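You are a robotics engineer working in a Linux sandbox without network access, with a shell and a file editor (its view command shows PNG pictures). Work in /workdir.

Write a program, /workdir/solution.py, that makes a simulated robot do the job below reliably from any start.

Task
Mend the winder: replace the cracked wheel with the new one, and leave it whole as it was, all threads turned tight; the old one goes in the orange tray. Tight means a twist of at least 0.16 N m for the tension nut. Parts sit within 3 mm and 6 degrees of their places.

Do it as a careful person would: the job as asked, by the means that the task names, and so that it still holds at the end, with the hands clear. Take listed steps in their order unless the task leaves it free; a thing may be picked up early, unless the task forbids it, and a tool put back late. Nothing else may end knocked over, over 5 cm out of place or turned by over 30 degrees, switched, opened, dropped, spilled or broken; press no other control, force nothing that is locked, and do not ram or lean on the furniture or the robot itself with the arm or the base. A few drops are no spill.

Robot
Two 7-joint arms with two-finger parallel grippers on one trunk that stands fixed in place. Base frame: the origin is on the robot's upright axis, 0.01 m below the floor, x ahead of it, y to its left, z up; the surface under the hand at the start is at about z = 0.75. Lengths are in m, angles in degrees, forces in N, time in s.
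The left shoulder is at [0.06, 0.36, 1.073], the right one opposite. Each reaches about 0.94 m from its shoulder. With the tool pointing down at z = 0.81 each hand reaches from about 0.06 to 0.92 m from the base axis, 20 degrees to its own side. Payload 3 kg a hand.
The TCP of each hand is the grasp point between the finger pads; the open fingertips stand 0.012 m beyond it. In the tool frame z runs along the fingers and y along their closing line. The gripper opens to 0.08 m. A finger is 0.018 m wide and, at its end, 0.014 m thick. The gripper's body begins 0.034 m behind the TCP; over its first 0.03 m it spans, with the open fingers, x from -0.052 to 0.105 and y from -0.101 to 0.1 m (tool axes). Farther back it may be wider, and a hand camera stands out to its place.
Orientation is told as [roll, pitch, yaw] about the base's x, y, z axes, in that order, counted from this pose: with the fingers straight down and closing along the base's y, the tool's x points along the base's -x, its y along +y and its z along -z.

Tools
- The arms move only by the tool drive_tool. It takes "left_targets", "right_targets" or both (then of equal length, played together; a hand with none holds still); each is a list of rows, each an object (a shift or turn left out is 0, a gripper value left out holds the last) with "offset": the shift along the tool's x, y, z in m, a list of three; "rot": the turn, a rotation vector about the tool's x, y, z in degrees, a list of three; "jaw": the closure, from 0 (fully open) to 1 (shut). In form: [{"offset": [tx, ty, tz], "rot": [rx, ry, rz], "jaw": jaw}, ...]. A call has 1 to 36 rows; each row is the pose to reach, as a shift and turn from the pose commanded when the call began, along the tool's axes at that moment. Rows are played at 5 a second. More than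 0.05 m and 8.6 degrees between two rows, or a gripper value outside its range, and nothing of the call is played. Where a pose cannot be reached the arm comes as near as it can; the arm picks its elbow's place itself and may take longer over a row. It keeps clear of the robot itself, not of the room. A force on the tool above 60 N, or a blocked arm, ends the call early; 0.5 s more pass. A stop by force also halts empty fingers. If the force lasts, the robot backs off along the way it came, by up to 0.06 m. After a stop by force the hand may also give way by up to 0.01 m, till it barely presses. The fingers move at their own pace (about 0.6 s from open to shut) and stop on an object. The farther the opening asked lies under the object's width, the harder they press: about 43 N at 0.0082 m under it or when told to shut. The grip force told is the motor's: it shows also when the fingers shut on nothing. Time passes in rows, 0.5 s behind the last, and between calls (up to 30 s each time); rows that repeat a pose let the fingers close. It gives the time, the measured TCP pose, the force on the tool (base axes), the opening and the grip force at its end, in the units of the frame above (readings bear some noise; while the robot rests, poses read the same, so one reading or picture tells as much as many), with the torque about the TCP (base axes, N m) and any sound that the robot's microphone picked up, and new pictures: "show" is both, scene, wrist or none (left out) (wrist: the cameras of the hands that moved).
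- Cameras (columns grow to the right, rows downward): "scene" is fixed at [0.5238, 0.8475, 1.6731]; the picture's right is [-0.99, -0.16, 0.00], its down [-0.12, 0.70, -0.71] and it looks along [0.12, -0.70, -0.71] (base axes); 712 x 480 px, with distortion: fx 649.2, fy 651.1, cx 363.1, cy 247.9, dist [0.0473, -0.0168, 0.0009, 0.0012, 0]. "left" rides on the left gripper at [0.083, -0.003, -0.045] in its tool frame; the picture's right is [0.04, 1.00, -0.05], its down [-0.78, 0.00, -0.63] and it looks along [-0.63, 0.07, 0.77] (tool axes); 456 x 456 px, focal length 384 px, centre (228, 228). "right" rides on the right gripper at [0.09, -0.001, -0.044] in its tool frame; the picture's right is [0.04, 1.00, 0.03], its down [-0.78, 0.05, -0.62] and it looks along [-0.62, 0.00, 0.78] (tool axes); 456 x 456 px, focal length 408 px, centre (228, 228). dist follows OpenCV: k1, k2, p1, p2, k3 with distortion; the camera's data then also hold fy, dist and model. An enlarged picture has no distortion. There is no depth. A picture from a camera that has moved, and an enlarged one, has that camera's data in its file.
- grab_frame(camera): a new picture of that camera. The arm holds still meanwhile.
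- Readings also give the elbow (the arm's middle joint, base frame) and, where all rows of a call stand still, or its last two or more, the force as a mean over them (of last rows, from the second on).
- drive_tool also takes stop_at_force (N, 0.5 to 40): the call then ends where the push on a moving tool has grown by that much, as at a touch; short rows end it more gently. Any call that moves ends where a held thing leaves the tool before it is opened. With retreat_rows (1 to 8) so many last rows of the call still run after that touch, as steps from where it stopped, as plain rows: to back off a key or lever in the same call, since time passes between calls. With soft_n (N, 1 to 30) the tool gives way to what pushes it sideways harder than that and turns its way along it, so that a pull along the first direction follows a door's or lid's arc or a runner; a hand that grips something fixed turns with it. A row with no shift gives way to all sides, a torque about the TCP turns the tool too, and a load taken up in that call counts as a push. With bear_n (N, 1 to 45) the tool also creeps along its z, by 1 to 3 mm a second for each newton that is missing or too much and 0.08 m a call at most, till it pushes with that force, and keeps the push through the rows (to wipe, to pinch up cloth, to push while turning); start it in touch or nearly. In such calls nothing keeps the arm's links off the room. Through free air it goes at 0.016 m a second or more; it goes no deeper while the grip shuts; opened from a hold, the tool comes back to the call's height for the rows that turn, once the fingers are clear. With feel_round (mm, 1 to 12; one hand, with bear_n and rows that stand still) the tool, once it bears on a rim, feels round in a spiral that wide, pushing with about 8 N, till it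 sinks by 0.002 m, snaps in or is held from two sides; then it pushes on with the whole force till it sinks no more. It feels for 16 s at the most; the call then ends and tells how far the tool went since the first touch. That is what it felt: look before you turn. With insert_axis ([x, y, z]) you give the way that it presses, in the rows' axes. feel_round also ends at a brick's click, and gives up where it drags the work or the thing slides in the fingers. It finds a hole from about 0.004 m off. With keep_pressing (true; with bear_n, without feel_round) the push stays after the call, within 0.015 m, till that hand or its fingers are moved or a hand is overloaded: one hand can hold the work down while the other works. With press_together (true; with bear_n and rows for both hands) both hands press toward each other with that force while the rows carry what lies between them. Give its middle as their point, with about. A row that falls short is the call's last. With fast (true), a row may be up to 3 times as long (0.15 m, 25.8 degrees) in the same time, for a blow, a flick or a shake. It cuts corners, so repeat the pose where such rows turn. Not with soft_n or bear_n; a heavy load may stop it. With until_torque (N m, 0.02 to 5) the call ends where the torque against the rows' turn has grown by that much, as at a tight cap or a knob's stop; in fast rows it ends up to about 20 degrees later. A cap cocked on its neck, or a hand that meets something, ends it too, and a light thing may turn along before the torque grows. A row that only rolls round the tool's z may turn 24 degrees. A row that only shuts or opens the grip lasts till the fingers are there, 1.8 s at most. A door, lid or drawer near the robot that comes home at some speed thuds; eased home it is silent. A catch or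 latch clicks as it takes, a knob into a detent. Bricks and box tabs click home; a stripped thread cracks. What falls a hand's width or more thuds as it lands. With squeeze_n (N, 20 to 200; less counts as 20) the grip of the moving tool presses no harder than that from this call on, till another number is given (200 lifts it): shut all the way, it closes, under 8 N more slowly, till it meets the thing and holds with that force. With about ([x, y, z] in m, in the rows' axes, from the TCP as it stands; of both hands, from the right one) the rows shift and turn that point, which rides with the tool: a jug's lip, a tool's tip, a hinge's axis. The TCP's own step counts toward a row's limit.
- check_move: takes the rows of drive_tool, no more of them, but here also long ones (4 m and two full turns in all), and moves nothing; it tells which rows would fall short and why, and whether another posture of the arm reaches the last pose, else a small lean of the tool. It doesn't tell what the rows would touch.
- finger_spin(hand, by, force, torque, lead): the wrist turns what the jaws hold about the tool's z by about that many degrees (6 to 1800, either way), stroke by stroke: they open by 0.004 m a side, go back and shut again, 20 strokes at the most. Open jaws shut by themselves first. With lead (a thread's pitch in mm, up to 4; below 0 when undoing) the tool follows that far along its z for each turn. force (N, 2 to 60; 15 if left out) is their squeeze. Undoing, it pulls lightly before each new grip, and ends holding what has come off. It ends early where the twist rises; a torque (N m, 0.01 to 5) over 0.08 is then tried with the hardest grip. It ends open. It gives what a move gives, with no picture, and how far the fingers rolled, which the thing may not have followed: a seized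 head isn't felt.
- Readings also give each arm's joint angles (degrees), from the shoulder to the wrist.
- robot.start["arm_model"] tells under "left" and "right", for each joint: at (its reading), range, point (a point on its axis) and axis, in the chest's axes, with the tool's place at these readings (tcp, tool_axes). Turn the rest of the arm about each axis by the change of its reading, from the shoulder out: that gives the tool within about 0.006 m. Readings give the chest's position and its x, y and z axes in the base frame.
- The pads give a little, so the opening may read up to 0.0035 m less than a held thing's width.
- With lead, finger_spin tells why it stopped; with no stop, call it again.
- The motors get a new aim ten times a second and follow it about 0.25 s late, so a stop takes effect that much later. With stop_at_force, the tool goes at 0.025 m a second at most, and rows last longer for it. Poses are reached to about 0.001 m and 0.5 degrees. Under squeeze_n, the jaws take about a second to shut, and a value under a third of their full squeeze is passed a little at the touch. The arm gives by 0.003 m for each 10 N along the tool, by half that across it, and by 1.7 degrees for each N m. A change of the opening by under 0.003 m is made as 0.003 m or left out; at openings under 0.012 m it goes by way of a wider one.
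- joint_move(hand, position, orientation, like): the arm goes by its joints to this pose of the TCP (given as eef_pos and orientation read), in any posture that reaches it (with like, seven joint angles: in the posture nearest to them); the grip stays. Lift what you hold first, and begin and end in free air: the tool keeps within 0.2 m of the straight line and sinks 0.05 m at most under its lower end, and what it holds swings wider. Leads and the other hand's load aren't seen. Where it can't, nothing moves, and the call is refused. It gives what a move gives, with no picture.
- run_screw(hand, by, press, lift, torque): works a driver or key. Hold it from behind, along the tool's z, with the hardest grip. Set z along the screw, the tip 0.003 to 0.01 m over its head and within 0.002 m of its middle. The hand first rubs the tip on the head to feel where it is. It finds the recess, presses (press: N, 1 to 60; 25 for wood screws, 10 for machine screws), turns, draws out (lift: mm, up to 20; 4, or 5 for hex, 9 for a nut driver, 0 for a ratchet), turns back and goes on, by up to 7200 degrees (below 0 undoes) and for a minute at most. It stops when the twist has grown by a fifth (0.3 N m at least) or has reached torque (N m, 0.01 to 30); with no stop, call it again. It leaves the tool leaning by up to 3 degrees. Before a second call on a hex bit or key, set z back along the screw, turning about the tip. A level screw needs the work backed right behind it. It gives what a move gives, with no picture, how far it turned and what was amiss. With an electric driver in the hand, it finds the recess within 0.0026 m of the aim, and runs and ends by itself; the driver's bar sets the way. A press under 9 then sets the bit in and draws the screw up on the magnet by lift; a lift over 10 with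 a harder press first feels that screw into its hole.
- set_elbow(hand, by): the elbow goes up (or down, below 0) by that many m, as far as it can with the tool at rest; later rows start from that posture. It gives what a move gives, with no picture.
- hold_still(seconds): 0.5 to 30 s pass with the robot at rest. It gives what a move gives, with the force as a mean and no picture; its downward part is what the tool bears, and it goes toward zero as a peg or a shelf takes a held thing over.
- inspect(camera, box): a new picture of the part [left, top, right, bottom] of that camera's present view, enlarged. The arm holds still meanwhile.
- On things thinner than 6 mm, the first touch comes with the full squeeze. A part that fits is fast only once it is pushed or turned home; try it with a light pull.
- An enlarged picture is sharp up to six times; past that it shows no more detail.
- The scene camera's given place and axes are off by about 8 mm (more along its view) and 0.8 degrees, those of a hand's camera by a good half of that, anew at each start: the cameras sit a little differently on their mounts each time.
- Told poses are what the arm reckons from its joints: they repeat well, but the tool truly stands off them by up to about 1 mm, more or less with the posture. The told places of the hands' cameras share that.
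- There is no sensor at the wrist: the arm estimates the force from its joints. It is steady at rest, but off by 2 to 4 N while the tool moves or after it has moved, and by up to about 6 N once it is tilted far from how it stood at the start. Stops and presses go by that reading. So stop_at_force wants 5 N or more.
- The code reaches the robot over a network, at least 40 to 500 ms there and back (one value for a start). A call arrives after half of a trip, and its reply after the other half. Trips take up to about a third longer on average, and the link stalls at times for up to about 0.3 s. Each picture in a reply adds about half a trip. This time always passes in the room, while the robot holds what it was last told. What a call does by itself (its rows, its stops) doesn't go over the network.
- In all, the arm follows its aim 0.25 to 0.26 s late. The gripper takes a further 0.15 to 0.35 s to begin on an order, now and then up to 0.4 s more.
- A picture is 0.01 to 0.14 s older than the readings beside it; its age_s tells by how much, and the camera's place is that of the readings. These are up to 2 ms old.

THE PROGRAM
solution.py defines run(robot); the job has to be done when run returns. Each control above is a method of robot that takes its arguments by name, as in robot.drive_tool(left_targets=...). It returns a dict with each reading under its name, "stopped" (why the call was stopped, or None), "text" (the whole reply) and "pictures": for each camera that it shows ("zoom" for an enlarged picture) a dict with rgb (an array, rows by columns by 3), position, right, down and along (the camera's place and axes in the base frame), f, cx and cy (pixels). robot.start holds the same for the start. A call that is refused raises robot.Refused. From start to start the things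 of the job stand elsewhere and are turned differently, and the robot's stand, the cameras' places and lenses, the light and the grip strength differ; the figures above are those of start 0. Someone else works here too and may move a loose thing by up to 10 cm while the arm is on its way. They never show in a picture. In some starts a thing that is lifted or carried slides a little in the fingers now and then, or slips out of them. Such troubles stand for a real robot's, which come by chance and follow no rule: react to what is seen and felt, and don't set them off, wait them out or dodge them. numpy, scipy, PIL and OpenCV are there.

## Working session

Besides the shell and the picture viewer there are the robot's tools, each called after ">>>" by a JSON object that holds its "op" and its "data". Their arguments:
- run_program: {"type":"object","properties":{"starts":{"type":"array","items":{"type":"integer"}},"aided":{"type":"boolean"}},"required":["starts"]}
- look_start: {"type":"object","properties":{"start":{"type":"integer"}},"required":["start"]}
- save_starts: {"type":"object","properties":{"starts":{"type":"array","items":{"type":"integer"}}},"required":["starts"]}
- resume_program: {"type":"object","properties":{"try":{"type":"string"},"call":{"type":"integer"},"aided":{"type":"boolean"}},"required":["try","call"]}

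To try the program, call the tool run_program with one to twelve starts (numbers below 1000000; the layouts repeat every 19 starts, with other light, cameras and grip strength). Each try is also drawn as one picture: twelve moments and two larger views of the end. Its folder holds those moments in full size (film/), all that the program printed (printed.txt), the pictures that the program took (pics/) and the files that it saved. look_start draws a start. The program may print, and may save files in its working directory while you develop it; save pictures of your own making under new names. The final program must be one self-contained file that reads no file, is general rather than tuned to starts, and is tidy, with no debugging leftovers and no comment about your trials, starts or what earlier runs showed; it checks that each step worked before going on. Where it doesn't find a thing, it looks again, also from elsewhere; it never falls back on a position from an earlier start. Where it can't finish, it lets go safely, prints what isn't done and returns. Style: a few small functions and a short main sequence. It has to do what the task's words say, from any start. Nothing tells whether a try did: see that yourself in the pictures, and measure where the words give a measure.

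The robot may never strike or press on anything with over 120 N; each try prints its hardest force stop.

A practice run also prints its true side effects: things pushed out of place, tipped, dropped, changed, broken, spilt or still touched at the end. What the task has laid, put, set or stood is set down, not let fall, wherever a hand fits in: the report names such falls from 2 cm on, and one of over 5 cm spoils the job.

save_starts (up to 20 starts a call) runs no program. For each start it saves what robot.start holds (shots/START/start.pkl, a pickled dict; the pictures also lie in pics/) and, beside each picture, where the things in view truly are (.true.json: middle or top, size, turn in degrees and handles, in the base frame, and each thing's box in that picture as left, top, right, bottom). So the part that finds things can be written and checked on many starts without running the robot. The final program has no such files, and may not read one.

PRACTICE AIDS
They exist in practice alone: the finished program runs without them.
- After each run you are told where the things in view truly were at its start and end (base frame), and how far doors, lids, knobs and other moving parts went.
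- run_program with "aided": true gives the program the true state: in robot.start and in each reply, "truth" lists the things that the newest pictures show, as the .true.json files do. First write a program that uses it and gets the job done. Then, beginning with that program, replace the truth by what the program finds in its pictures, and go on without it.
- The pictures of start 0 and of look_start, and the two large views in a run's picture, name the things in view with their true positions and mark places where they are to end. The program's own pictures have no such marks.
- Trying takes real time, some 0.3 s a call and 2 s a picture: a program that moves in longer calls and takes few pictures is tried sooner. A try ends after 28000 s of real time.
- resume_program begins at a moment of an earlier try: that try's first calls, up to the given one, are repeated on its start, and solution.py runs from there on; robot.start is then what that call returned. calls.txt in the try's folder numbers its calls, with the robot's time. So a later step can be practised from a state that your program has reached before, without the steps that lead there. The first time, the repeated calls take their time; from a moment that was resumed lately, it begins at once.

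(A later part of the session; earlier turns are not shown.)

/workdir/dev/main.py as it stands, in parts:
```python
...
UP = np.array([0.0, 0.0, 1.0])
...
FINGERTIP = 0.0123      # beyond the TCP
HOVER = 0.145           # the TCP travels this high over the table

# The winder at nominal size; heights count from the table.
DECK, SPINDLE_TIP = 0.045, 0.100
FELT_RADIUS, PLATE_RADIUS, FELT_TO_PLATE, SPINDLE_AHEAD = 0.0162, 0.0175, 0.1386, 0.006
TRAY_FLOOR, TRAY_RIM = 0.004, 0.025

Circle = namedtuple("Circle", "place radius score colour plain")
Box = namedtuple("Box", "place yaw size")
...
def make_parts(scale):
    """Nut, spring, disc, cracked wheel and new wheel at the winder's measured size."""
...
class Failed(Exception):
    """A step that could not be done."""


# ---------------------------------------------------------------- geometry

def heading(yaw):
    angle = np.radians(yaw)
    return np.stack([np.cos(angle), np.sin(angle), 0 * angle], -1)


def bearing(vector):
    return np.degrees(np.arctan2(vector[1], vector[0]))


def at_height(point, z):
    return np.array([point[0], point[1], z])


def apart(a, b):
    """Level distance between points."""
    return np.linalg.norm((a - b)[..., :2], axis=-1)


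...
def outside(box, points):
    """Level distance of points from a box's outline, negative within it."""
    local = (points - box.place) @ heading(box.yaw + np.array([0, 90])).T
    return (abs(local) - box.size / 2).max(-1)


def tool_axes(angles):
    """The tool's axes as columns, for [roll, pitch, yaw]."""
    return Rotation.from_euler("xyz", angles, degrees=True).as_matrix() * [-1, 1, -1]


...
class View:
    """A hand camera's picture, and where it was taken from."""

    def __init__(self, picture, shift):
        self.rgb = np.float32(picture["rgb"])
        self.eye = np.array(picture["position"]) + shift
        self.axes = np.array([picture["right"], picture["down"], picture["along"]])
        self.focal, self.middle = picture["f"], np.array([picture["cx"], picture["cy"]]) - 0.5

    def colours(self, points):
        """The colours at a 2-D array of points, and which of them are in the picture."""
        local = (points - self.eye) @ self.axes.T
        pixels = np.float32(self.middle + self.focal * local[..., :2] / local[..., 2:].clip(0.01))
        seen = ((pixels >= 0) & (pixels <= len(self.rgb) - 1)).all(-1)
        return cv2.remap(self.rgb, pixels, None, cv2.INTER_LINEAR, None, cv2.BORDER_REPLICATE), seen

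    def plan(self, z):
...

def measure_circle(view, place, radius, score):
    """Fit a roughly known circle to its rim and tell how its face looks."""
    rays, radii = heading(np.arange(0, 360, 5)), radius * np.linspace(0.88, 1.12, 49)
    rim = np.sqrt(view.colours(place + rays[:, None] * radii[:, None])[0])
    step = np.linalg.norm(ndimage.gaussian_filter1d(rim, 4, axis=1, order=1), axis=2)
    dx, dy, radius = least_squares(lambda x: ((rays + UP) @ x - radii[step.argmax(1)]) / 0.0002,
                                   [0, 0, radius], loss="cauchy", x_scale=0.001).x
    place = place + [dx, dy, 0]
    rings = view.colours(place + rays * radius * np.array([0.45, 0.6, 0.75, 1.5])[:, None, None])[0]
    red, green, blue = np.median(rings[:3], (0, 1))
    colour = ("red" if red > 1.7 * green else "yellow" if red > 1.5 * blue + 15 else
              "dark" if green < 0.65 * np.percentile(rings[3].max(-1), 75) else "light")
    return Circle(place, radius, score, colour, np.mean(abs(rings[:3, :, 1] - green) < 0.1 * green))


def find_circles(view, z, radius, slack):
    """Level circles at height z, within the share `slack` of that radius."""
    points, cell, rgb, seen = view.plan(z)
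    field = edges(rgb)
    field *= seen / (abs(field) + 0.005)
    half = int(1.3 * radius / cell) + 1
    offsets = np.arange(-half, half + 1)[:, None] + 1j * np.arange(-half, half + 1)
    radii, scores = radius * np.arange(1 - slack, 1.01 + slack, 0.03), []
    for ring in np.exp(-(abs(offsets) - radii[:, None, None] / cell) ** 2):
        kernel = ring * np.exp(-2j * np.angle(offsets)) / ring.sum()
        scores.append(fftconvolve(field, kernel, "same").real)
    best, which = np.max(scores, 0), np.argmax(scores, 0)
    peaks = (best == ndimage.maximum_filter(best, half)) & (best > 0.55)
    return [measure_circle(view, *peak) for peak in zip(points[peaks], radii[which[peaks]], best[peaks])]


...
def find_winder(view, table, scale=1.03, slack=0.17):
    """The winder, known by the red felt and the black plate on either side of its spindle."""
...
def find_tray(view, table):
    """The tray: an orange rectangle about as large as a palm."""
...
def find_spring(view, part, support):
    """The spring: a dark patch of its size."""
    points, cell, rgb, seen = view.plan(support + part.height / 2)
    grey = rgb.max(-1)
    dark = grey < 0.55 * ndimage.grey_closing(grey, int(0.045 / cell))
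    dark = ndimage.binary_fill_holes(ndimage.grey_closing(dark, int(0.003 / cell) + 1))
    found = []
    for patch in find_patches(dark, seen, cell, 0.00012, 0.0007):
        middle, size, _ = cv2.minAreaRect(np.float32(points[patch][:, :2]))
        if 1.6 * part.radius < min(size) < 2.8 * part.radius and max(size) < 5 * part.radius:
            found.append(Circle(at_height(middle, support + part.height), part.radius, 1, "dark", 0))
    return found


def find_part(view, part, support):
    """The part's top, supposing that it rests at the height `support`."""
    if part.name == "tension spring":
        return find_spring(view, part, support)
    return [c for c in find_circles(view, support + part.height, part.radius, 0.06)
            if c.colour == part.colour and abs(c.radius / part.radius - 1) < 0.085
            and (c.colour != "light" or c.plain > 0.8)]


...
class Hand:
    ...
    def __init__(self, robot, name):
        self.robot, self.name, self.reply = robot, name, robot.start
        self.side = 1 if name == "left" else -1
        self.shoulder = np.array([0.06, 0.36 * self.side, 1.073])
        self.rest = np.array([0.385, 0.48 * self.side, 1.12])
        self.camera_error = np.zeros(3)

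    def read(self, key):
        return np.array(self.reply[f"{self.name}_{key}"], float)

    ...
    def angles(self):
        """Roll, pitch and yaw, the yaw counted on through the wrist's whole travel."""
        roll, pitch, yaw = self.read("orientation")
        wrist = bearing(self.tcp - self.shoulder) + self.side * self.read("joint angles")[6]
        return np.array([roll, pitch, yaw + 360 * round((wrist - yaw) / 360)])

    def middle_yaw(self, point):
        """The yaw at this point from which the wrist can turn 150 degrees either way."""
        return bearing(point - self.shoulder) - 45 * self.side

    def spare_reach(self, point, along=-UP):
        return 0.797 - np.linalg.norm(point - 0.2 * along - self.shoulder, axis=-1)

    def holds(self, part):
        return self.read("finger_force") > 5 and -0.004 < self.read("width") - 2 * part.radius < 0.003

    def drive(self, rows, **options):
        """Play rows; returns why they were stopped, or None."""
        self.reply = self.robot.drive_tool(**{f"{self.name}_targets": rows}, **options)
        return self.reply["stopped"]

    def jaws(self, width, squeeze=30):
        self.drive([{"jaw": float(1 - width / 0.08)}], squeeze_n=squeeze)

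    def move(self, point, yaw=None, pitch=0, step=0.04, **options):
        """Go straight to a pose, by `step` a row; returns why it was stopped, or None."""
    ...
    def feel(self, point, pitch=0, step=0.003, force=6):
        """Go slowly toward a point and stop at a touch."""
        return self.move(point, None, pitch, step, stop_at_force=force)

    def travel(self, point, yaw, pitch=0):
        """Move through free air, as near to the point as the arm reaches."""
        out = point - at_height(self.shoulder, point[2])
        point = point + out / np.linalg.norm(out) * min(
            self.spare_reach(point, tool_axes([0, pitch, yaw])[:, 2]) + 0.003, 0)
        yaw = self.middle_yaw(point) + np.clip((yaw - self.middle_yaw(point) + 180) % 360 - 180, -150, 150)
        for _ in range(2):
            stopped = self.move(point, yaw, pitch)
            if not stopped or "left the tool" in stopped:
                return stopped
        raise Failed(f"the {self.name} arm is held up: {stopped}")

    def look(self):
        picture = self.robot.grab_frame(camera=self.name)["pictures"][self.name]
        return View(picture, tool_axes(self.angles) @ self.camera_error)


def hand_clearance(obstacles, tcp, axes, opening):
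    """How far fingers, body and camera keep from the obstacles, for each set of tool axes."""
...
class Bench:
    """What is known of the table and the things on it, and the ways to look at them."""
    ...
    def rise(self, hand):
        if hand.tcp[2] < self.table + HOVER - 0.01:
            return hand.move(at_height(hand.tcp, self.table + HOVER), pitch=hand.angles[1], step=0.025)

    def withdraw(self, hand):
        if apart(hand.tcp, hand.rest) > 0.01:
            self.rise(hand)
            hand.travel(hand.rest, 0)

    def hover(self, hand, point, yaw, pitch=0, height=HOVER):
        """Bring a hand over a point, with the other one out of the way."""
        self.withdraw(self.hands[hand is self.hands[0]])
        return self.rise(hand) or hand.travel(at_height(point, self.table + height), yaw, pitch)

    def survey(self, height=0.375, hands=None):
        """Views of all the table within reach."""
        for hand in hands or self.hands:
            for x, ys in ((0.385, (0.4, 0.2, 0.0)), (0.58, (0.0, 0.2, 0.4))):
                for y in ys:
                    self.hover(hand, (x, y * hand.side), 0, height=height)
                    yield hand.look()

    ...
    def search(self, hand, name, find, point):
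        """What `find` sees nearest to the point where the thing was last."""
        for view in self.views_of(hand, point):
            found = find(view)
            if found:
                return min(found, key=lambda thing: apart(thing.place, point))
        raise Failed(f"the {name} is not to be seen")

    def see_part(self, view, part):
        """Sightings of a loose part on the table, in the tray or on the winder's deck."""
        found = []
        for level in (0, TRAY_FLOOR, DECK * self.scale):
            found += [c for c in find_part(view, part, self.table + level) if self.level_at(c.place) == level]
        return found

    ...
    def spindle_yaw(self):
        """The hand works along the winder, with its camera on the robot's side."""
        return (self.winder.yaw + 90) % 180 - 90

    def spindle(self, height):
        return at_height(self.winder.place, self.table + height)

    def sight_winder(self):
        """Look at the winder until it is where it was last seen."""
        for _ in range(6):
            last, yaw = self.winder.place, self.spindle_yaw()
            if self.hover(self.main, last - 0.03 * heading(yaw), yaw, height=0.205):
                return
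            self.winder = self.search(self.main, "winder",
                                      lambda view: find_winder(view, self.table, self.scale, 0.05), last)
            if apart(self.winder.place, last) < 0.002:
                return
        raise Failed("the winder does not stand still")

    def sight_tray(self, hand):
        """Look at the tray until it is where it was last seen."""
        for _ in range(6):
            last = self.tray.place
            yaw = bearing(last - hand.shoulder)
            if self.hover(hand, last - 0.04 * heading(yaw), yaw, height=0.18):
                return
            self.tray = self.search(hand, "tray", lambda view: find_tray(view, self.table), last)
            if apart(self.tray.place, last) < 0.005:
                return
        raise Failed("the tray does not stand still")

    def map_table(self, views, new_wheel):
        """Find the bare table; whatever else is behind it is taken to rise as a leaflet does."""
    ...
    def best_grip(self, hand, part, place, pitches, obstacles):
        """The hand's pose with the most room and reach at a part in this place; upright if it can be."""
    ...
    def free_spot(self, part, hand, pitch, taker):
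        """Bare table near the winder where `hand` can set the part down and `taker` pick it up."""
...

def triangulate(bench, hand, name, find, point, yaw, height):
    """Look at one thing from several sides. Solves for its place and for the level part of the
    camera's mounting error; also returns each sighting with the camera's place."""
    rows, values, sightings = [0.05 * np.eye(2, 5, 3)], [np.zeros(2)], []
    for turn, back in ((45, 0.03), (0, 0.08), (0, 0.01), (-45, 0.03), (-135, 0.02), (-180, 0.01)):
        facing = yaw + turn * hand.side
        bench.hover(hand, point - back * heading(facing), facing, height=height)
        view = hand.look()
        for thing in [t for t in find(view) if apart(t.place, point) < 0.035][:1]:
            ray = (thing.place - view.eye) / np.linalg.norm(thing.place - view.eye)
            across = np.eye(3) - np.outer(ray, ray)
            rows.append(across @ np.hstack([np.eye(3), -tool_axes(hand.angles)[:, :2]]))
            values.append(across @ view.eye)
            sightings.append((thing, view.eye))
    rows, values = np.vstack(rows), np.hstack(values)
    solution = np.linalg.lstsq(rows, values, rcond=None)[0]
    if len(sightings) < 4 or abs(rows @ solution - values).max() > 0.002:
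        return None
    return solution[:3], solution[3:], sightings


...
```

View /workdir/dev/m.png

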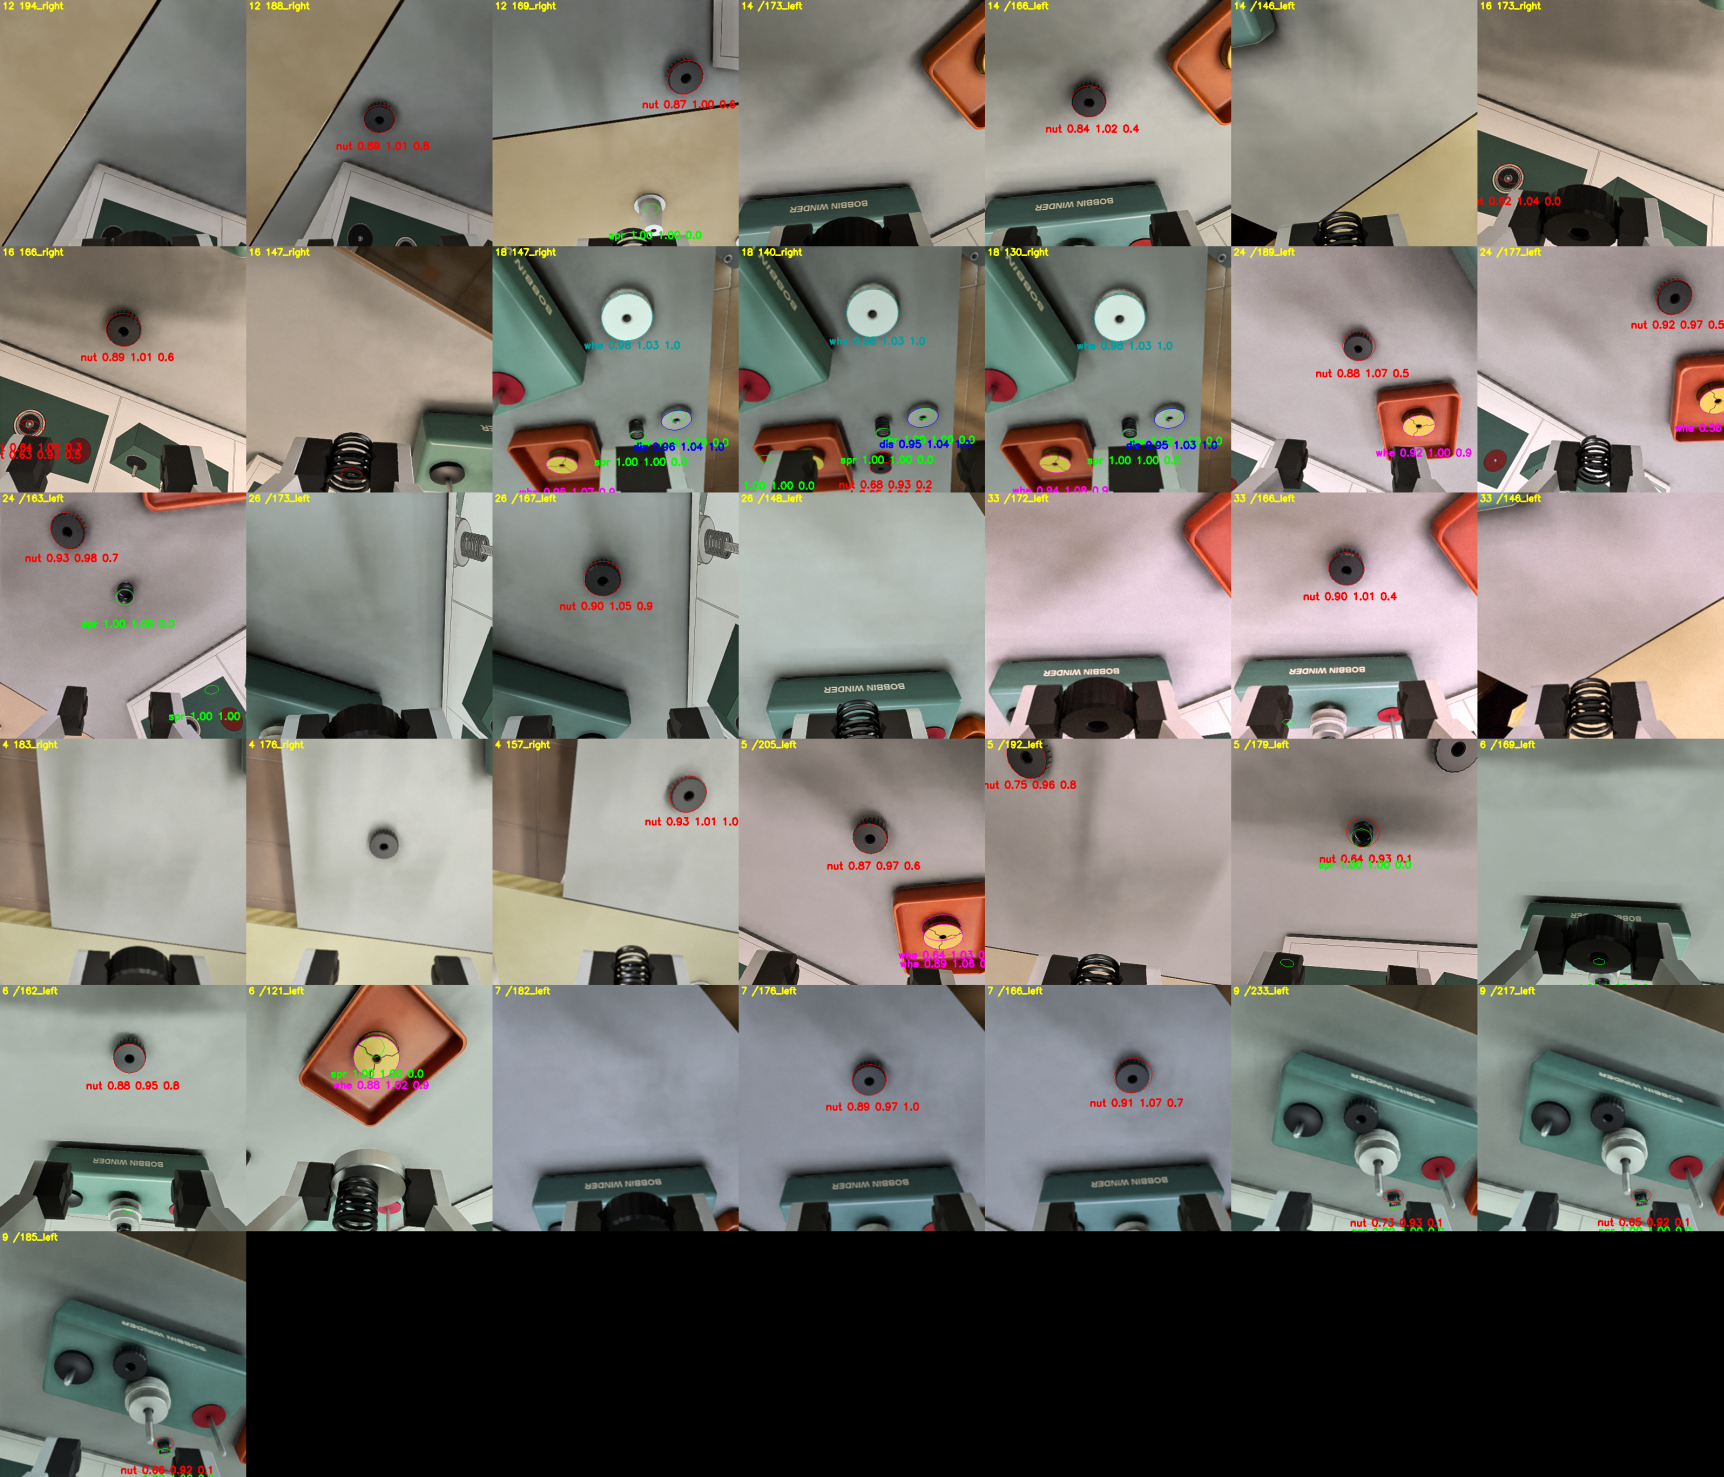

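```bash
cd /workdir; python - <<'EOF'
s=open('dev/main.py').read()
def rep(a,b):
    global s
    assert s.count(a)==1,(s.count(a),a)
    s=s.replace(a,b)
rep('''    """A step that could not be done."""
''','''    """A step that could not be done."""


class Slipped(Exception):
    """The part in the hand is gone."""
''')
rep('''    def __init__(self, picture, shift):
        self.rgb = np.float32(picture["rgb"])
        self.eye = np.array(picture["position"]) + shift
''','''    def __init__(self, picture, tool, camera_error):
        self.rgb = np.float32(picture["rgb"])
        self.eye = np.array(picture["position"]) + tool @ camera_error
        self.off_fingers = tool @ [1, 0, 1.2]
''')
rep('''        seen = ((pixels >= 0) & (pixels <= len(self.rgb) - 1)).all(-1)
''','''        seen = ((pixels >= 0) & (pixels <= len(self.rgb) - 1)).all(-1)
        seen &= (points - self.eye) @ self.off_fingers > 0
''')
rep('''def measure_circle(view, place, radius, score):
    """Fit a roughly known circle to its rim and tell how its face looks."""
    rays, radii = heading(np.arange(0, 360, 5)), radius * np.linspace(0.88, 1.12, 49)
    rim = np.sqrt(view.colours(place + rays[:, None] * radii[:, None])[0])
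''','''def measure_circle(view, place, radius, score, wall):
    """Fit a roughly known circle to its rim and tell how its face looks. With a wall of some
    height under it, the wall's foot serves as the rim on the camera's side."""
    rays, radii = heading(np.arange(0, 360, 5)), radius + np.linspace(-0.0025, 0.0025, 49)
    hubs = place - np.outer(rays @ (view.eye - place) > radius, wall * UP)
    rim = np.sqrt(view.colours(hubs[:, None] + rays[:, None] * radii[:, None])[0])
''')
rep('green < 0.65 * np.percentile(rings[3].max(-1), 75)','green < 0.8 * np.percentile(rings[3].max(-1), 75)')
rep('def find_circles(view, z, radius, slack):','def find_circles(view, z, radius, slack, wall=0):')
rep('''    return [measure_circle(view, *peak) for peak in zip(points[peaks], radii[which[peaks]], best[peaks])]''',
'''    return [measure_circle(view, *peak, wall)
            for peak in zip(points[peaks], radii[which[peaks]], best[peaks])]''')
rep('''        if 1.6 * part.radius < min(size) < 2.8 * part.radius and max(size) < 5 * part.radius:
''','''        around = ndimage.binary_dilation(patch, iterations=int(0.008 / cell)) & ~patch
        if (1.6 * part.radius < min(size) < 2.8 * part.radius and max(size) < 5 * part.radius
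                and patch.sum() * cell ** 2 > 0.6 * np.prod(size)
                and np.percentile(grey[patch], 30) < 0.45 * np.median(grey[around])):
''')
rep('''    return [c for c in find_circles(view, support + part.height, part.radius, 0.06)
            if c.colour == part.colour and abs(c.radius / part.radius - 1) < 0.085
''','''    wall = part.height * (part.colour == "dark")
    return [c for c in find_circles(view, support + part.height, part.radius, 0.06, wall)
            if c.score > 0.68 and c.colour == part.colour and abs(c.radius / part.radius - 1) < 0.085
''')
rep('''        self.camera_error = np.zeros(3)
''','''        self.camera_error = np.zeros(3)     # in tool axes
        self.load = None
''')
rep('''        return self.reply["stopped"]

    def jaws(self, width, squeeze=30):
        self.drive([{"jaw": float(1 - width / 0.08)}], squeeze_n=squeeze)
''','''        stopped = self.reply["stopped"]
        if self.load and ("left the tool" in (stopped or "") or not self.holds(self.load)):
            self.load = None
            raise Slipped
        return stopped

    def jaws(self, width, squeeze=30):
        self.load = None
        self.drive([{"jaw": float(1 - width / 0.08)}], squeeze_n=squeeze)

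    def grip(self, part, squeeze=30):
        """Shut the jaws; tells whether they met something as wide as the part."""
        self.jaws(0, squeeze)
        self.load = part if self.holds(part) else None
        return self.load is part
''')
rep('''        for _ in range(2):
            stopped = self.move(point, yaw, pitch)
            if not stopped or "left the tool" in stopped:
                return stopped
        raise Failed(f"the {self.name} arm is held up: {stopped}")
''','''        stopped = self.move(point, yaw, pitch)
        if stopped:
            raise Failed(f"the {self.name} arm is held up: {stopped}")

    def twist(self, yaw, step=23, **options):
        """Roll the wrist to this yaw; a falling yaw screws down."""
        angle = self.angles[2] - yaw
        count = int(abs(angle) / step) + 1
        return self.drive([{"rot": [0, 0, float(angle * k / count)]} for k in range(1, count + 1)][:36],
                          **options)
''')
rep('View(picture, tool_axes(self.angles) @ self.camera_error)','View(picture, tool_axes(self.angles), self.camera_error)')
rep('            return hand.move(at_height(hand.tcp, self.table + HOVER)','            hand.move(at_height(hand.tcp, self.table + HOVER)')
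rep('''        return self.rise(hand) or hand.travel(''','''        self.rise(hand)
        hand.travel(''')
rep('''            if self.hover(self.main, last - 0.03 * heading(yaw), yaw, height=0.205):
                return
''','''            self.hover(self.main, last - 0.03 * heading(yaw), yaw, height=0.205)
''')
rep('''            if self.hover(hand, last - 0.04 * heading(yaw), yaw, height=0.18):
                return
''','''            self.hover(hand, last - 0.04 * heading(yaw), yaw, height=0.18)
''')
s=s[:s.index('def triangulate')]
s+='''def triangulate(bench, hand, find, point, yaw, height):
    """Look at one thing from several sides and solve for its place and for the level part of the
    camera's mounting error. Returns them with the sightings, or None if these disagree."""
    rows, values, sightings = [0.05 * np.eye(2, 5, 3)], [np.zeros(2)], []
    for turn, back in ((45, 0.03), (0, 0.08), (0, 0.01), (-45, 0.03), (-135, 0.03), (-180, 0.02)):
        facing = yaw + turn * hand.side
        bench.hover(hand, point - back * heading(facing), facing, height=height)
        view = hand.look()
        for thing in [t for t in find(view) if apart(t.place, point) < 0.04][:1]:
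            point = thing.place
            ray = (point - view.eye) / np.linalg.norm(point - view.eye)
            across = np.eye(3) - np.outer(ray, ray)
            rows.append(across @ np.hstack([np.eye(3), -tool_axes(hand.angles)[:, :2]]))
            values.append(across @ view.eye)
            sightings.append((thing, view.eye))
    rows, values = np.vstack(rows), np.hstack(values)
    solution = np.linalg.lstsq(rows, values, rcond=None)[0]
    if len(sightings) >= 4 and abs(rows @ solution - values).max() < 0.002:
        return solution[:3], solution[3:], sightings


def nearest_sighting(bench, views, name, find):
    """What `find` sees from closest by; the table is looked over again if it sees nothing."""
    for height in (None, 0.44, 0.32):
        views += bench.survey(height) if height else []
        found = [(apart(thing.place, view.eye), thing) for view in views for thing in find(view)]
        if found:
            return min(found, key=lambda pair: pair[0])[1]
    raise Failed(f"the {name} is not to be seen")


def chart(bench, views):
    """Enter the tray, the new wheel and the bare table, at the height and size known so far."""
    bench.parts = make_parts(bench.scale)
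    wheel = bench.parts[-1]
    bench.tray = nearest_sighting(bench, views, "tray", lambda view: find_tray(view, bench.table))
    top = nearest_sighting(bench, views, wheel.name, lambda view: find_part(view, wheel, bench.table))
    wheel.place = at_height(top.place, bench.table)
    bench.map_table(views, wheel.place)


def choose_hand(bench):
    """The hand that reaches the winder and the most bare table beside it."""
    roomy = bench.cells[(bench.room > 0.04) & (apart(bench.cells, bench.winder.place) < 0.3)]
    return max(bench.hands, key=lambda hand: (min(hand.spare_reach(bench.winder.place), 0.02),
                                              np.sum(hand.spare_reach(roomy) > 0.02)))


def touch_table(bench):
    hand = bench.main
    spot, grip = bench.free_spot(bench.parts[0], hand, 0, hand)
    bench.hover(hand, spot, grip.yaw)
    hand.jaws(0.02)
    hand.move(spot + 0.05 * UP, step=0.02)
    for _ in range(3):
        if not hand.feel(spot - 0.03 * UP):
            break
        z = hand.tcp[2]
        hand.move(hand.tcp + 0.008 * UP)
        if hand.feel(spot - 0.03 * UP, step=0.002) and abs(hand.tcp[2] - z) < 0.001:
            return hand.tcp[2] - FINGERTIP
    raise Failed("the table is not felt where it is seen")


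def explore(bench):
    """Find the things, choose the working hand, and measure its camera, the table and the winder."""
    for _ in range(3):
        views = list(bench.survey())
        bench.winder = nearest_sighting(bench, views, "winder", lambda view: find_winder(view, bench.table))
        bench.scale = bench.winder.size[1] / 0.19
        chart(bench, views)
        bench.main = choose_hand(bench)
        solved = triangulate(bench, bench.main, lambda view: find_winder(view, bench.table),
                             bench.winder.place, bench.spindle_yaw(), 0.205)
        if solved:
            break
    else:
        raise Failed("the views of the winder do not agree")
    axis, level_error, sightings = solved
    bench.scale = np.median([box.size[1] / 0.19 * (eye[2] - axis[2]) / (eye[2] - box.place[2])
                             for box, eye in sightings])
    bench.table = touch_table(bench)
    bench.main.camera_error = np.append(level_error, axis[2] - bench.table - DECK * bench.scale)
    bench.winder = bench.winder._replace(place=axis)
    bench.sight_winder()
    chart(bench, views)


# ---------------------------------------------------------------- taking parts

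def comes_off(hand):
    """A light pull on the held nut: does it follow?"""
    start = hand.tcp
    hand.move(start + 0.0025 * UP)
    return hand.tcp[2] - start[2] > 0.0015


def unscrew(bench, hand, nut):
    """Turn the gripped nut off stroke by stroke. The first turn presses the winder down,
    which would otherwise turn along."""
    middle = hand.middle_yaw(bench.winder.place)
    tcp = bench.spindle(nut.seat + nut.hold)
    hand.grip(nut, squeeze=200)
    hand.twist(hand.angles[2] + 40, step=5, bear_n=15)
    hand.move(tcp)
    for _ in range(24):
        hand.twist(middle + STROKE / 2)
        if comes_off(hand):
            return
        tcp = tcp + UP * THREAD * STROKE / 360
        hand.move(tcp)
        hand.jaws(2 * nut.radius + 0.01)
        hand.twist(middle - STROKE / 2)
        if not hand.grip(nut):
            raise Slipped
    raise Failed("the nut does not come off")


def lift_off_spindle(bench, hand, part):
    for _ in range(3):
        if not hand.feel(at_height(hand.tcp, bench.table + HOVER), step=0.005, force=9):
            return
    raise Failed(f"the {part.name} sticks on the spindle")


def take_off(bench, part):
    """Take a part off the spindle; returns the hand, or None if the part isn't there."""
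    hand = bench.main
    bench.sight_winder()
    hand.jaws(2 * part.radius + 0.014)
    bench.hover(hand, bench.winder.place, bench.spindle_yaw())
    hand.feel(bench.spindle(part.seat + part.hold), step=0.005)
    if not hand.grip(part):
        hand.jaws(2 * part.radius + 0.014)
        part.place = bench.spindle(0)
        return None
    if part is bench.parts[0]:
        unscrew(bench, hand, part)
    lift_off_spindle(bench, hand, part)
    return hand


def pick_up(bench, part, taker):
    """One try at a loose part, with `taker` if it reaches; returns the hand that holds it, or None."""
    obstacles = bench.obstacles(part)
    grips = {hand: bench.best_grip(hand, part, part.place, PITCHES, obstacles) for hand in bench.hands}
    hand = max(grips, key=lambda hand: grips[hand].margin + 0.011 * (hand is taker))
    _, yaw, pitch = grips[hand]
    expected = part.place
    bench.hover(hand, expected, yaw)
    hand.jaws(2 * part.radius + 0.012)
    top = bench.search(hand, part.name, lambda view: bench.see_part(view, part), expected).place
    part.place = top - UP * part.height
    if apart(part.place, expected) > 0.003 or abs(hand.angles[2] - yaw) > 20:
        return None
    if not hand.camera_error.any():
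        solved = triangulate(bench, hand, lambda view: find_part(view, part, part.place[2]),
                             top, bearing(top - hand.shoulder), HOVER + 0.02)
        if solved:
            hand.camera_error = np.append(solved[1], solved[0][2] - top[2])
        return None
    hand.move(top + 0.06 * UP, yaw, pitch, step=0.02)
    if not any(apart(c.place, top) < 0.003 for c in find_part(hand.look(), part, part.place[2])):
        return None
    tcp = part.place + UP * part.hold
    hand.feel(tcp, pitch, step=0.005)
    if hand.tcp[2] > tcp[2] + 0.003 or not hand.grip(part):
        hand.jaws(2 * part.radius + 0.012)
        return None
    bench.rise(hand)
    return hand


# ---------------------------------------------------------------- placing parts

def set_down(bench, hand, part, place, grip):
    """Lower the part until it rests, and let go; tells whether it rested where it should."""
    tcp = place + UP * part.hold
    bench.hover(hand, place, grip.yaw, grip.pitch)
    hand.move(tcp + 0.035 * UP, grip.yaw, grip.pitch, step=0.02)
    hand.feel(tcp - 0.01 * UP, grip.pitch)
    if hand.tcp[2] > tcp[2] + 0.007:
        return False
    hand.jaws(2 * part.radius + 0.007)
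    part.place = place
    bench.rise(hand)
    return True


def park(bench, hand, part, taker=None):
    """Set the part on bare table, from where `taker` can pick it up."""
    pitch = 5 * round(hand.angles[1] / 5)
    for _ in range(3):
        spot, grip = bench.free_spot(part, hand, pitch, taker or hand)
        if set_down(bench, hand, part, spot, grip):
            return True
        bench.room = np.minimum(bench.room, apart(bench.cells, spot))
    raise Failed(f"the {part.name} cannot be set down")


def lay_in_tray(bench, hand, part):
    bench.sight_tray(hand)
    place = bench.tray.place
    grip = bench.best_grip(hand, part, place, [0], bench.obstacles(part))
    if hand.spare_reach(place) < -0.003 or not set_down(bench, hand, part, place, grip):
        return False
    return any(outside(bench.tray, c.place) < -part.radius for c in find_part(hand.look(), part, place[2]))


def lower_on_spindle(bench, hand, part, rest, leeway):
    """Slide the held part down the spindle; tells whether it came to the height `rest`."""
    bench.sight_winder()
    tcp = bench.spindle(rest + part.hold)
    bench.hover(hand, tcp, bench.spindle_yaw())
    hand.feel(tcp - 0.004 * UP)
    for _ in range(2):
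        if hand.tcp[2] > tcp[2] + leeway:
            hand.drive([{}] * 3, bear_n=5, feel_round=5)
            hand.move(hand.tcp + 0.001 * UP)
            hand.feel(at_height(hand.tcp, tcp[2] - 0.004))
    if hand.tcp[2] > tcp[2] + leeway:
        lift_off_spindle(bench, hand, part)
        return False
    return True


def fit(bench, hand, part):
    """Seat a wheel, the disc or the spring; a second grip across centres the roomy spring."""
    if not lower_on_spindle(bench, hand, part, part.seat, 0.005):
        return False
    hand.jaws(2 * part.radius + 0.014)
    part.place = None
    if part is bench.parts[1]:
        for yaw in (bench.spindle_yaw() - 90 * hand.side, bench.spindle_yaw()):
            hand.move(bench.spindle(part.seat + part.hold), yaw)
            seated = hand.grip(part)
            hand.jaws(2 * part.radius + 0.014)
            if not seated:
                return False
    bench.rise(hand)
    return True


def screw_on(bench, hand, nut):
    """Start the nut on its thread, run it down and tighten it, pressing the winder down meanwhile."""
    rest = nut.seat + NUT_TRAVEL * bench.scale
    if not lower_on_spindle(bench, hand, nut, rest, 0.0015):
        return False
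    middle = hand.middle_yaw(bench.winder.place)
    nut.place = None
    hand.twist(middle + STROKE / 2)
    for stroke in range(1, 20):
        stopped = hand.twist(middle - STROKE / 2, step=8, bear_n=10, until_torque=0.3)
        if stroke == 1:
            comes_off(hand)
        torque = hand.read("moment")[2]
        hand.jaws(2 * nut.radius + 0.01)
        torque -= hand.read("moment")[2]
        if stopped and abs(torque) > TIGHT:
            bench.rise(hand)
            return True
        hand.twist(middle + STROKE / 2)
        hand.move(bench.spindle(max(rest - stroke * THREAD * STROKE / 360, nut.seat) + nut.hold))
        if not hand.grip(nut):
            raise Slipped
    raise Failed("the nut does not come tight")


# ---------------------------------------------------------------- the job

def bring(bench, part, deliver):
    """Take a part from wherever it is and deliver it. It goes by way of the table if it has to
    change hands or grip, and is looked for and fetched again if it slips."""
    for _ in range(24):
        taker = bench.main
        if deliver is lay_in_tray and taker.spare_reach(bench.tray.place) < 0:
            taker = max(bench.hands, key=lambda hand: hand.spare_reach(bench.tray.place))
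        try:
            hand = take_off(bench, part) if part.place is None else pick_up(bench, part, taker)
            if hand is taker and abs(hand.angles[1]) < 4 and deliver(bench, hand, part):
                return
            if hand and hand.load:
                park(bench, hand, part, taker)
        except Slipped:
            hand = min(bench.hands, key=lambda hand: hand.tcp[2])
            hand.jaws(2 * part.radius + 0.012)
            on_spindle = apart(hand.tcp, bench.winder.place) < 0.06
            part.place = None if on_spindle else at_height(hand.tcp, bench.table)
    raise Failed(f"the {part.name} could not be brought to its place")


def let_go(bench):
    """Set down whatever is still held and take both hands away."""
    for hand in sorted(bench.hands, key=lambda hand: hand.tcp[2]):
        if hand.load and hand.tcp[2] > bench.table + HOVER - 0.01:
            park(bench, hand, hand.load)
        hand.jaws(min(hand.read("width") + 0.01, 0.08))
        bench.withdraw(hand)


def run(robot):
    bench = Bench(robot)
    steps = [("take off the nut", 0, park), ("take off the spring", 1, park),
             ("take off the disc", 2, park), ("put the cracked wheel in the tray", 3, lay_in_tray),
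             ("fit the new wheel", 4, fit), ("refit the disc", 2, fit),
             ("refit the spring", 1, fit), ("screw the nut tight", 0, screw_on)]
    try:
        explore(bench)
        while steps:
            _, index, deliver = steps[0]
            bring(bench, bench.parts[index], deliver)
            steps.pop(0)
    except (Failed, robot.Refused) as trouble:
        print(f"Stopped: {trouble}. Not done: {', '.join(step[0] for step in steps)}.")
    try:
        let_go(bench)
    except (Failed, Slipped, robot.Refused) as trouble:
        print(f"The hands could not be cleared: {trouble}")
'''
rep('''TRAY_FLOOR, TRAY_RIM = 0.004, 0.025
''','''TRAY_FLOOR, TRAY_RIM = 0.004, 0.025
THREAD, NUT_TRAVEL = 0.001, 0.0077
''')
rep('''HOVER = 0.145           # the TCP travels this high over the table
''','''HOVER = 0.145           # the TCP travels this high over the table
PITCHES = (0, -15, 15, 25, 35)  # of the hand in a grip; below -15 its camera meets the table
STROKE = 270            # of the wrist on the nut
TIGHT = 0.24            # N m; the 0.16 asked for, with a margin for the reading
''')
open('dev/main.py','w').write(s)
EOF
cat > dev/harness.py <<'EOF'

# ======== dev harness (not part of the final program)
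import time as _time, sys as _sys, traceback as _tb
_run=run
def run(robot):
    L=open('log.txt','w'); np.set_printoptions(precision=4,suppress=True,linewidth=200); G=_run.__globals__; st={'t':0,'d':0,'n':0,'truth':{},'b':None}
    def log(*a): print('%5.1f #%d'%(st['t'],st['n']),' '*st['d'],*a,file=L,flush=True)
    def short(x):
        if isinstance(x,Hand): return x.name
        if isinstance(x,Part): return x.name.split()[-1]+('' if x.place is None else str(x.place))
        if isinstance(x,(Bench,View)): return ''
        if callable(x): return x.__name__
        if isinstance(x,np.ndarray): return str(x) if x.size<7 else ''
        if isinstance(x,(float,np.floating)): return '%.4g'%x
        if isinstance(x,(tuple,list)): return '('+' '.join(short(i) for i in x[:6])+')'
        return str(x)
    def wrap(o,n):
        f=o[n] if isinstance(o,dict) else getattr(o,n)
        def g(*a,**k):
            if isinstance(a[0],Bench): st['b']=a[0]
            log('>',n,*map(short,a)); st['d']+=1
            try: r=f(*a,**k)
            except Exception as e: st['d']-=1; log('!',n,repr(e)); raise
            st['d']-=1; log('<',n,short(r)[:200]); return r
        g.__name__=n
        if isinstance(o,dict): o[n]=g
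        else: setattr(o,n,g)
    for n in 'explore triangulate nearest_sighting choose_hand touch_table comes_off unscrew take_off pick_up set_down park lay_in_tray lower_on_spindle fit screw_on bring let_go stand_up tighten'.split():
        if n in G: wrap(G,n)
    for n in 'search free_spot'.split(): wrap(Bench,n)
    class R:
        start=robot.start; Refused=robot.Refused
        def __getattr__(s,n):
            def f(**k):
                r=getattr(robot,n)(**k); st['n']+=1; st['t']=r.get('t',st['t'])
                if n=='drive_tool':
                    h='left' if 'left_targets' in k else 'right'; b=st['b']; p=np.array(r[h+'_eef_pos'])
                    ex=[l[:150] for l in r['text'].split('\n') if not l.startswith(('t:','left_','right_','chest','right joints','left joints','stops so'))]
                    ex=['TOUCH' if 'changed by as much' in l else 'TORQUE' if 'torque grew' in l else l for l in ex]
                    log('  .',h[0],len(k[h+'_targets']),' '.join('%s=%s'%(a[:5],v) for a,v in k.items() if 'targets' not in a),'%.4f %.4f h%.4f'%(p[0],p[1],p[2]-(b.table if b else 0)),r[h+'_orientation'],'F',r[h+'_force'],'Mz',r[h+'_moment'][2],'w',r[h+'_width'],r[h+'_finger_force'],*ex)
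                for t in r.get('truth') or []:
                    if 'centre' in t and any(w in t['name'] for w in('wheel','tension','pressure','winder','tray','leaflet')):
                        o=st['truth'].get(t['name']); v=(t['centre'],t['yaw'],t['tilt'])
                        if o is None or np.linalg.norm(np.subtract(o[0],v[0]))>0.0009 or abs(o[1]-v[1])>1.5 or o[2]!=v[2]: log('  TRUE',t['name'],*v,t['foot_top_z']); st['truth'][t['name']]=v
                return r
            return f
    t0=_time.process_time()
    try: _run(R())
    except Exception: _tb.print_exc(file=L); raise
    finally:
        b=st['b']; log('END cpu %.0f'%(_time.process_time()-t0),'table',short(b.table),'scale',short(b.scale),[h.camera_error for h in b.hands],short(b.winder))
        import pickle; pickle.dump(dict(table=b.table,scale=b.scale,cells=b.cells,room=b.room,clutter=b.clutter,winder=b.winder and tuple(b.winder),tray=b.tray and tuple(b.tray),err={h.name:h.camera_error for h in b.hands}),open('state.pkl','wb'))
EOF
cat > dev/mk.sh <<'EOF'
cd /workdir; cat dev/main.py dev/harness.py > solution.py; python -c "import solution"
EOF
sh dev/mk.sh
```

```text
(no output)
```

>>> {"op": "run_program", "data": {"starts": [4,17], "aided": true}}

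```text
start 4: the program ran to its end; ended at 378 s after 292 calls; force stops 0; side effects: none; picture: runs/014_start4/film.png
truly, at the start (base frame, m): bobbin winder middle [0.617, 0.012, 0.786], turned -55.0 degrees; new wheel middle [0.65, -0.219, 0.742], turned -125.0 degrees; pressure disc middle [0.617, 0.012, 0.804], turned -55.0 degrees; tension spring middle [0.617, 0.012, 0.817], turned -55.0 degrees; tension nut middle [0.617, 0.012, 0.834], turned -55.0 degrees; cracked wheel middle [0.617, 0.012, 0.793], turned -55.0 degrees; orange tray top [0.57, 0.212, 0.74], turned -86.0 degrees; orange tray middle [0.57, 0.212, 0.749], turned -86.0 degrees; binding nut middle [0.473, 0.384, 0.76], turned -76.0 degrees; binding strip middle [0.582, 0.411, 0.756], turned -76.0 degrees; card rest middle [0.521, 0.445, 0.744], turned -76.0 degrees; cone holder middle [0.779, -0.429, 0.752], turned -42.0 degrees
truly, at the end (base frame, m): bobbin winder middle [0.617, 0.014, 0.786], turned -53.0 degrees; new wheel middle [0.65, -0.219, 0.742], turned -125.0 degrees; pressure disc middle [0.708, -0.135, 0.74], turned 24.0 degrees; tension spring middle [0.587, -0.142, 0.745], turned -48.0 degrees; tension nut middle [0.54, -0.078, 0.743], turned 44.0 degrees; cracked wheel middle [0.573, 0.215, 0.746], turned -53.0 degrees; orange tray top [0.57, 0.212, 0.74], turned -86.0 degrees; cream cotton swatch middle [0.45, 0.477, 0.754], turned -76.0 degrees; card rest middle [0.521, 0.445, 0.744], turned -76.0 degrees; binding strip middle [0.582, 0.411, 0.756], turned -76.0 degrees; purple lining swatch middle [0.592, 0.512, 0.754], turned -76.0 degrees; swatch book back middle [0.49, 0.632, 0.758], turned -85.0 degrees
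Stopped: the new wheel could not be brought to its place. Not done: fit the new wheel, refit the disc, refit the spring, screw the nut tight.

start 17: the program ran to its end; ended at 524 s after 345 calls; force stops 0; side effects: none; picture: runs/014_start17/film.png
truly, at the start (base frame, m): bobbin winder middle [0.767, -0.038, 0.794], turned -83.0 degrees; new wheel middle [0.78, -0.175, 0.751], turned -114.0 degrees; pressure disc middle [0.767, -0.038, 0.812], turned -83.0 degrees; tension spring middle [0.767, -0.038, 0.825], turned -83.0 degrees; tension nut middle [0.767, -0.038, 0.842], turned -83.0 degrees; cracked wheel middle [0.767, -0.038, 0.801], turned -83.0 degrees; orange tray top [0.751, 0.156, 0.748], turned -84.0 degrees; orange tray middle [0.751, 0.156, 0.758], turned -84.0 degrees; binding nut middle [0.736, 0.332, 0.766], turned -83.0 degrees; cream cotton swatch middle [0.726, 0.419, 0.761], turned -83.0 degrees
truly, at the end (base frame, m): bobbin winder middle [0.766, -0.037, 0.794], turned -84.0 degrees; new wheel middle [0.767, -0.037, 0.801], turned 173.0 degrees; pressure disc middle [0.785, -0.339, 0.748], turned -74.0 degrees; tension spring middle [0.748, -0.261, 0.753], turned -77.0 degrees; tension nut middle [0.692, -0.197, 0.752], turned -120.0 degrees; cracked wheel middle [0.755, 0.154, 0.755], turned -43.0 degrees; orange tray top [0.751, 0.156, 0.749], turned -84.0 degrees
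Stopped: the pressure disc could not be brought to its place. Not done: refit the disc, refit the spring, screw the nut tight.
```

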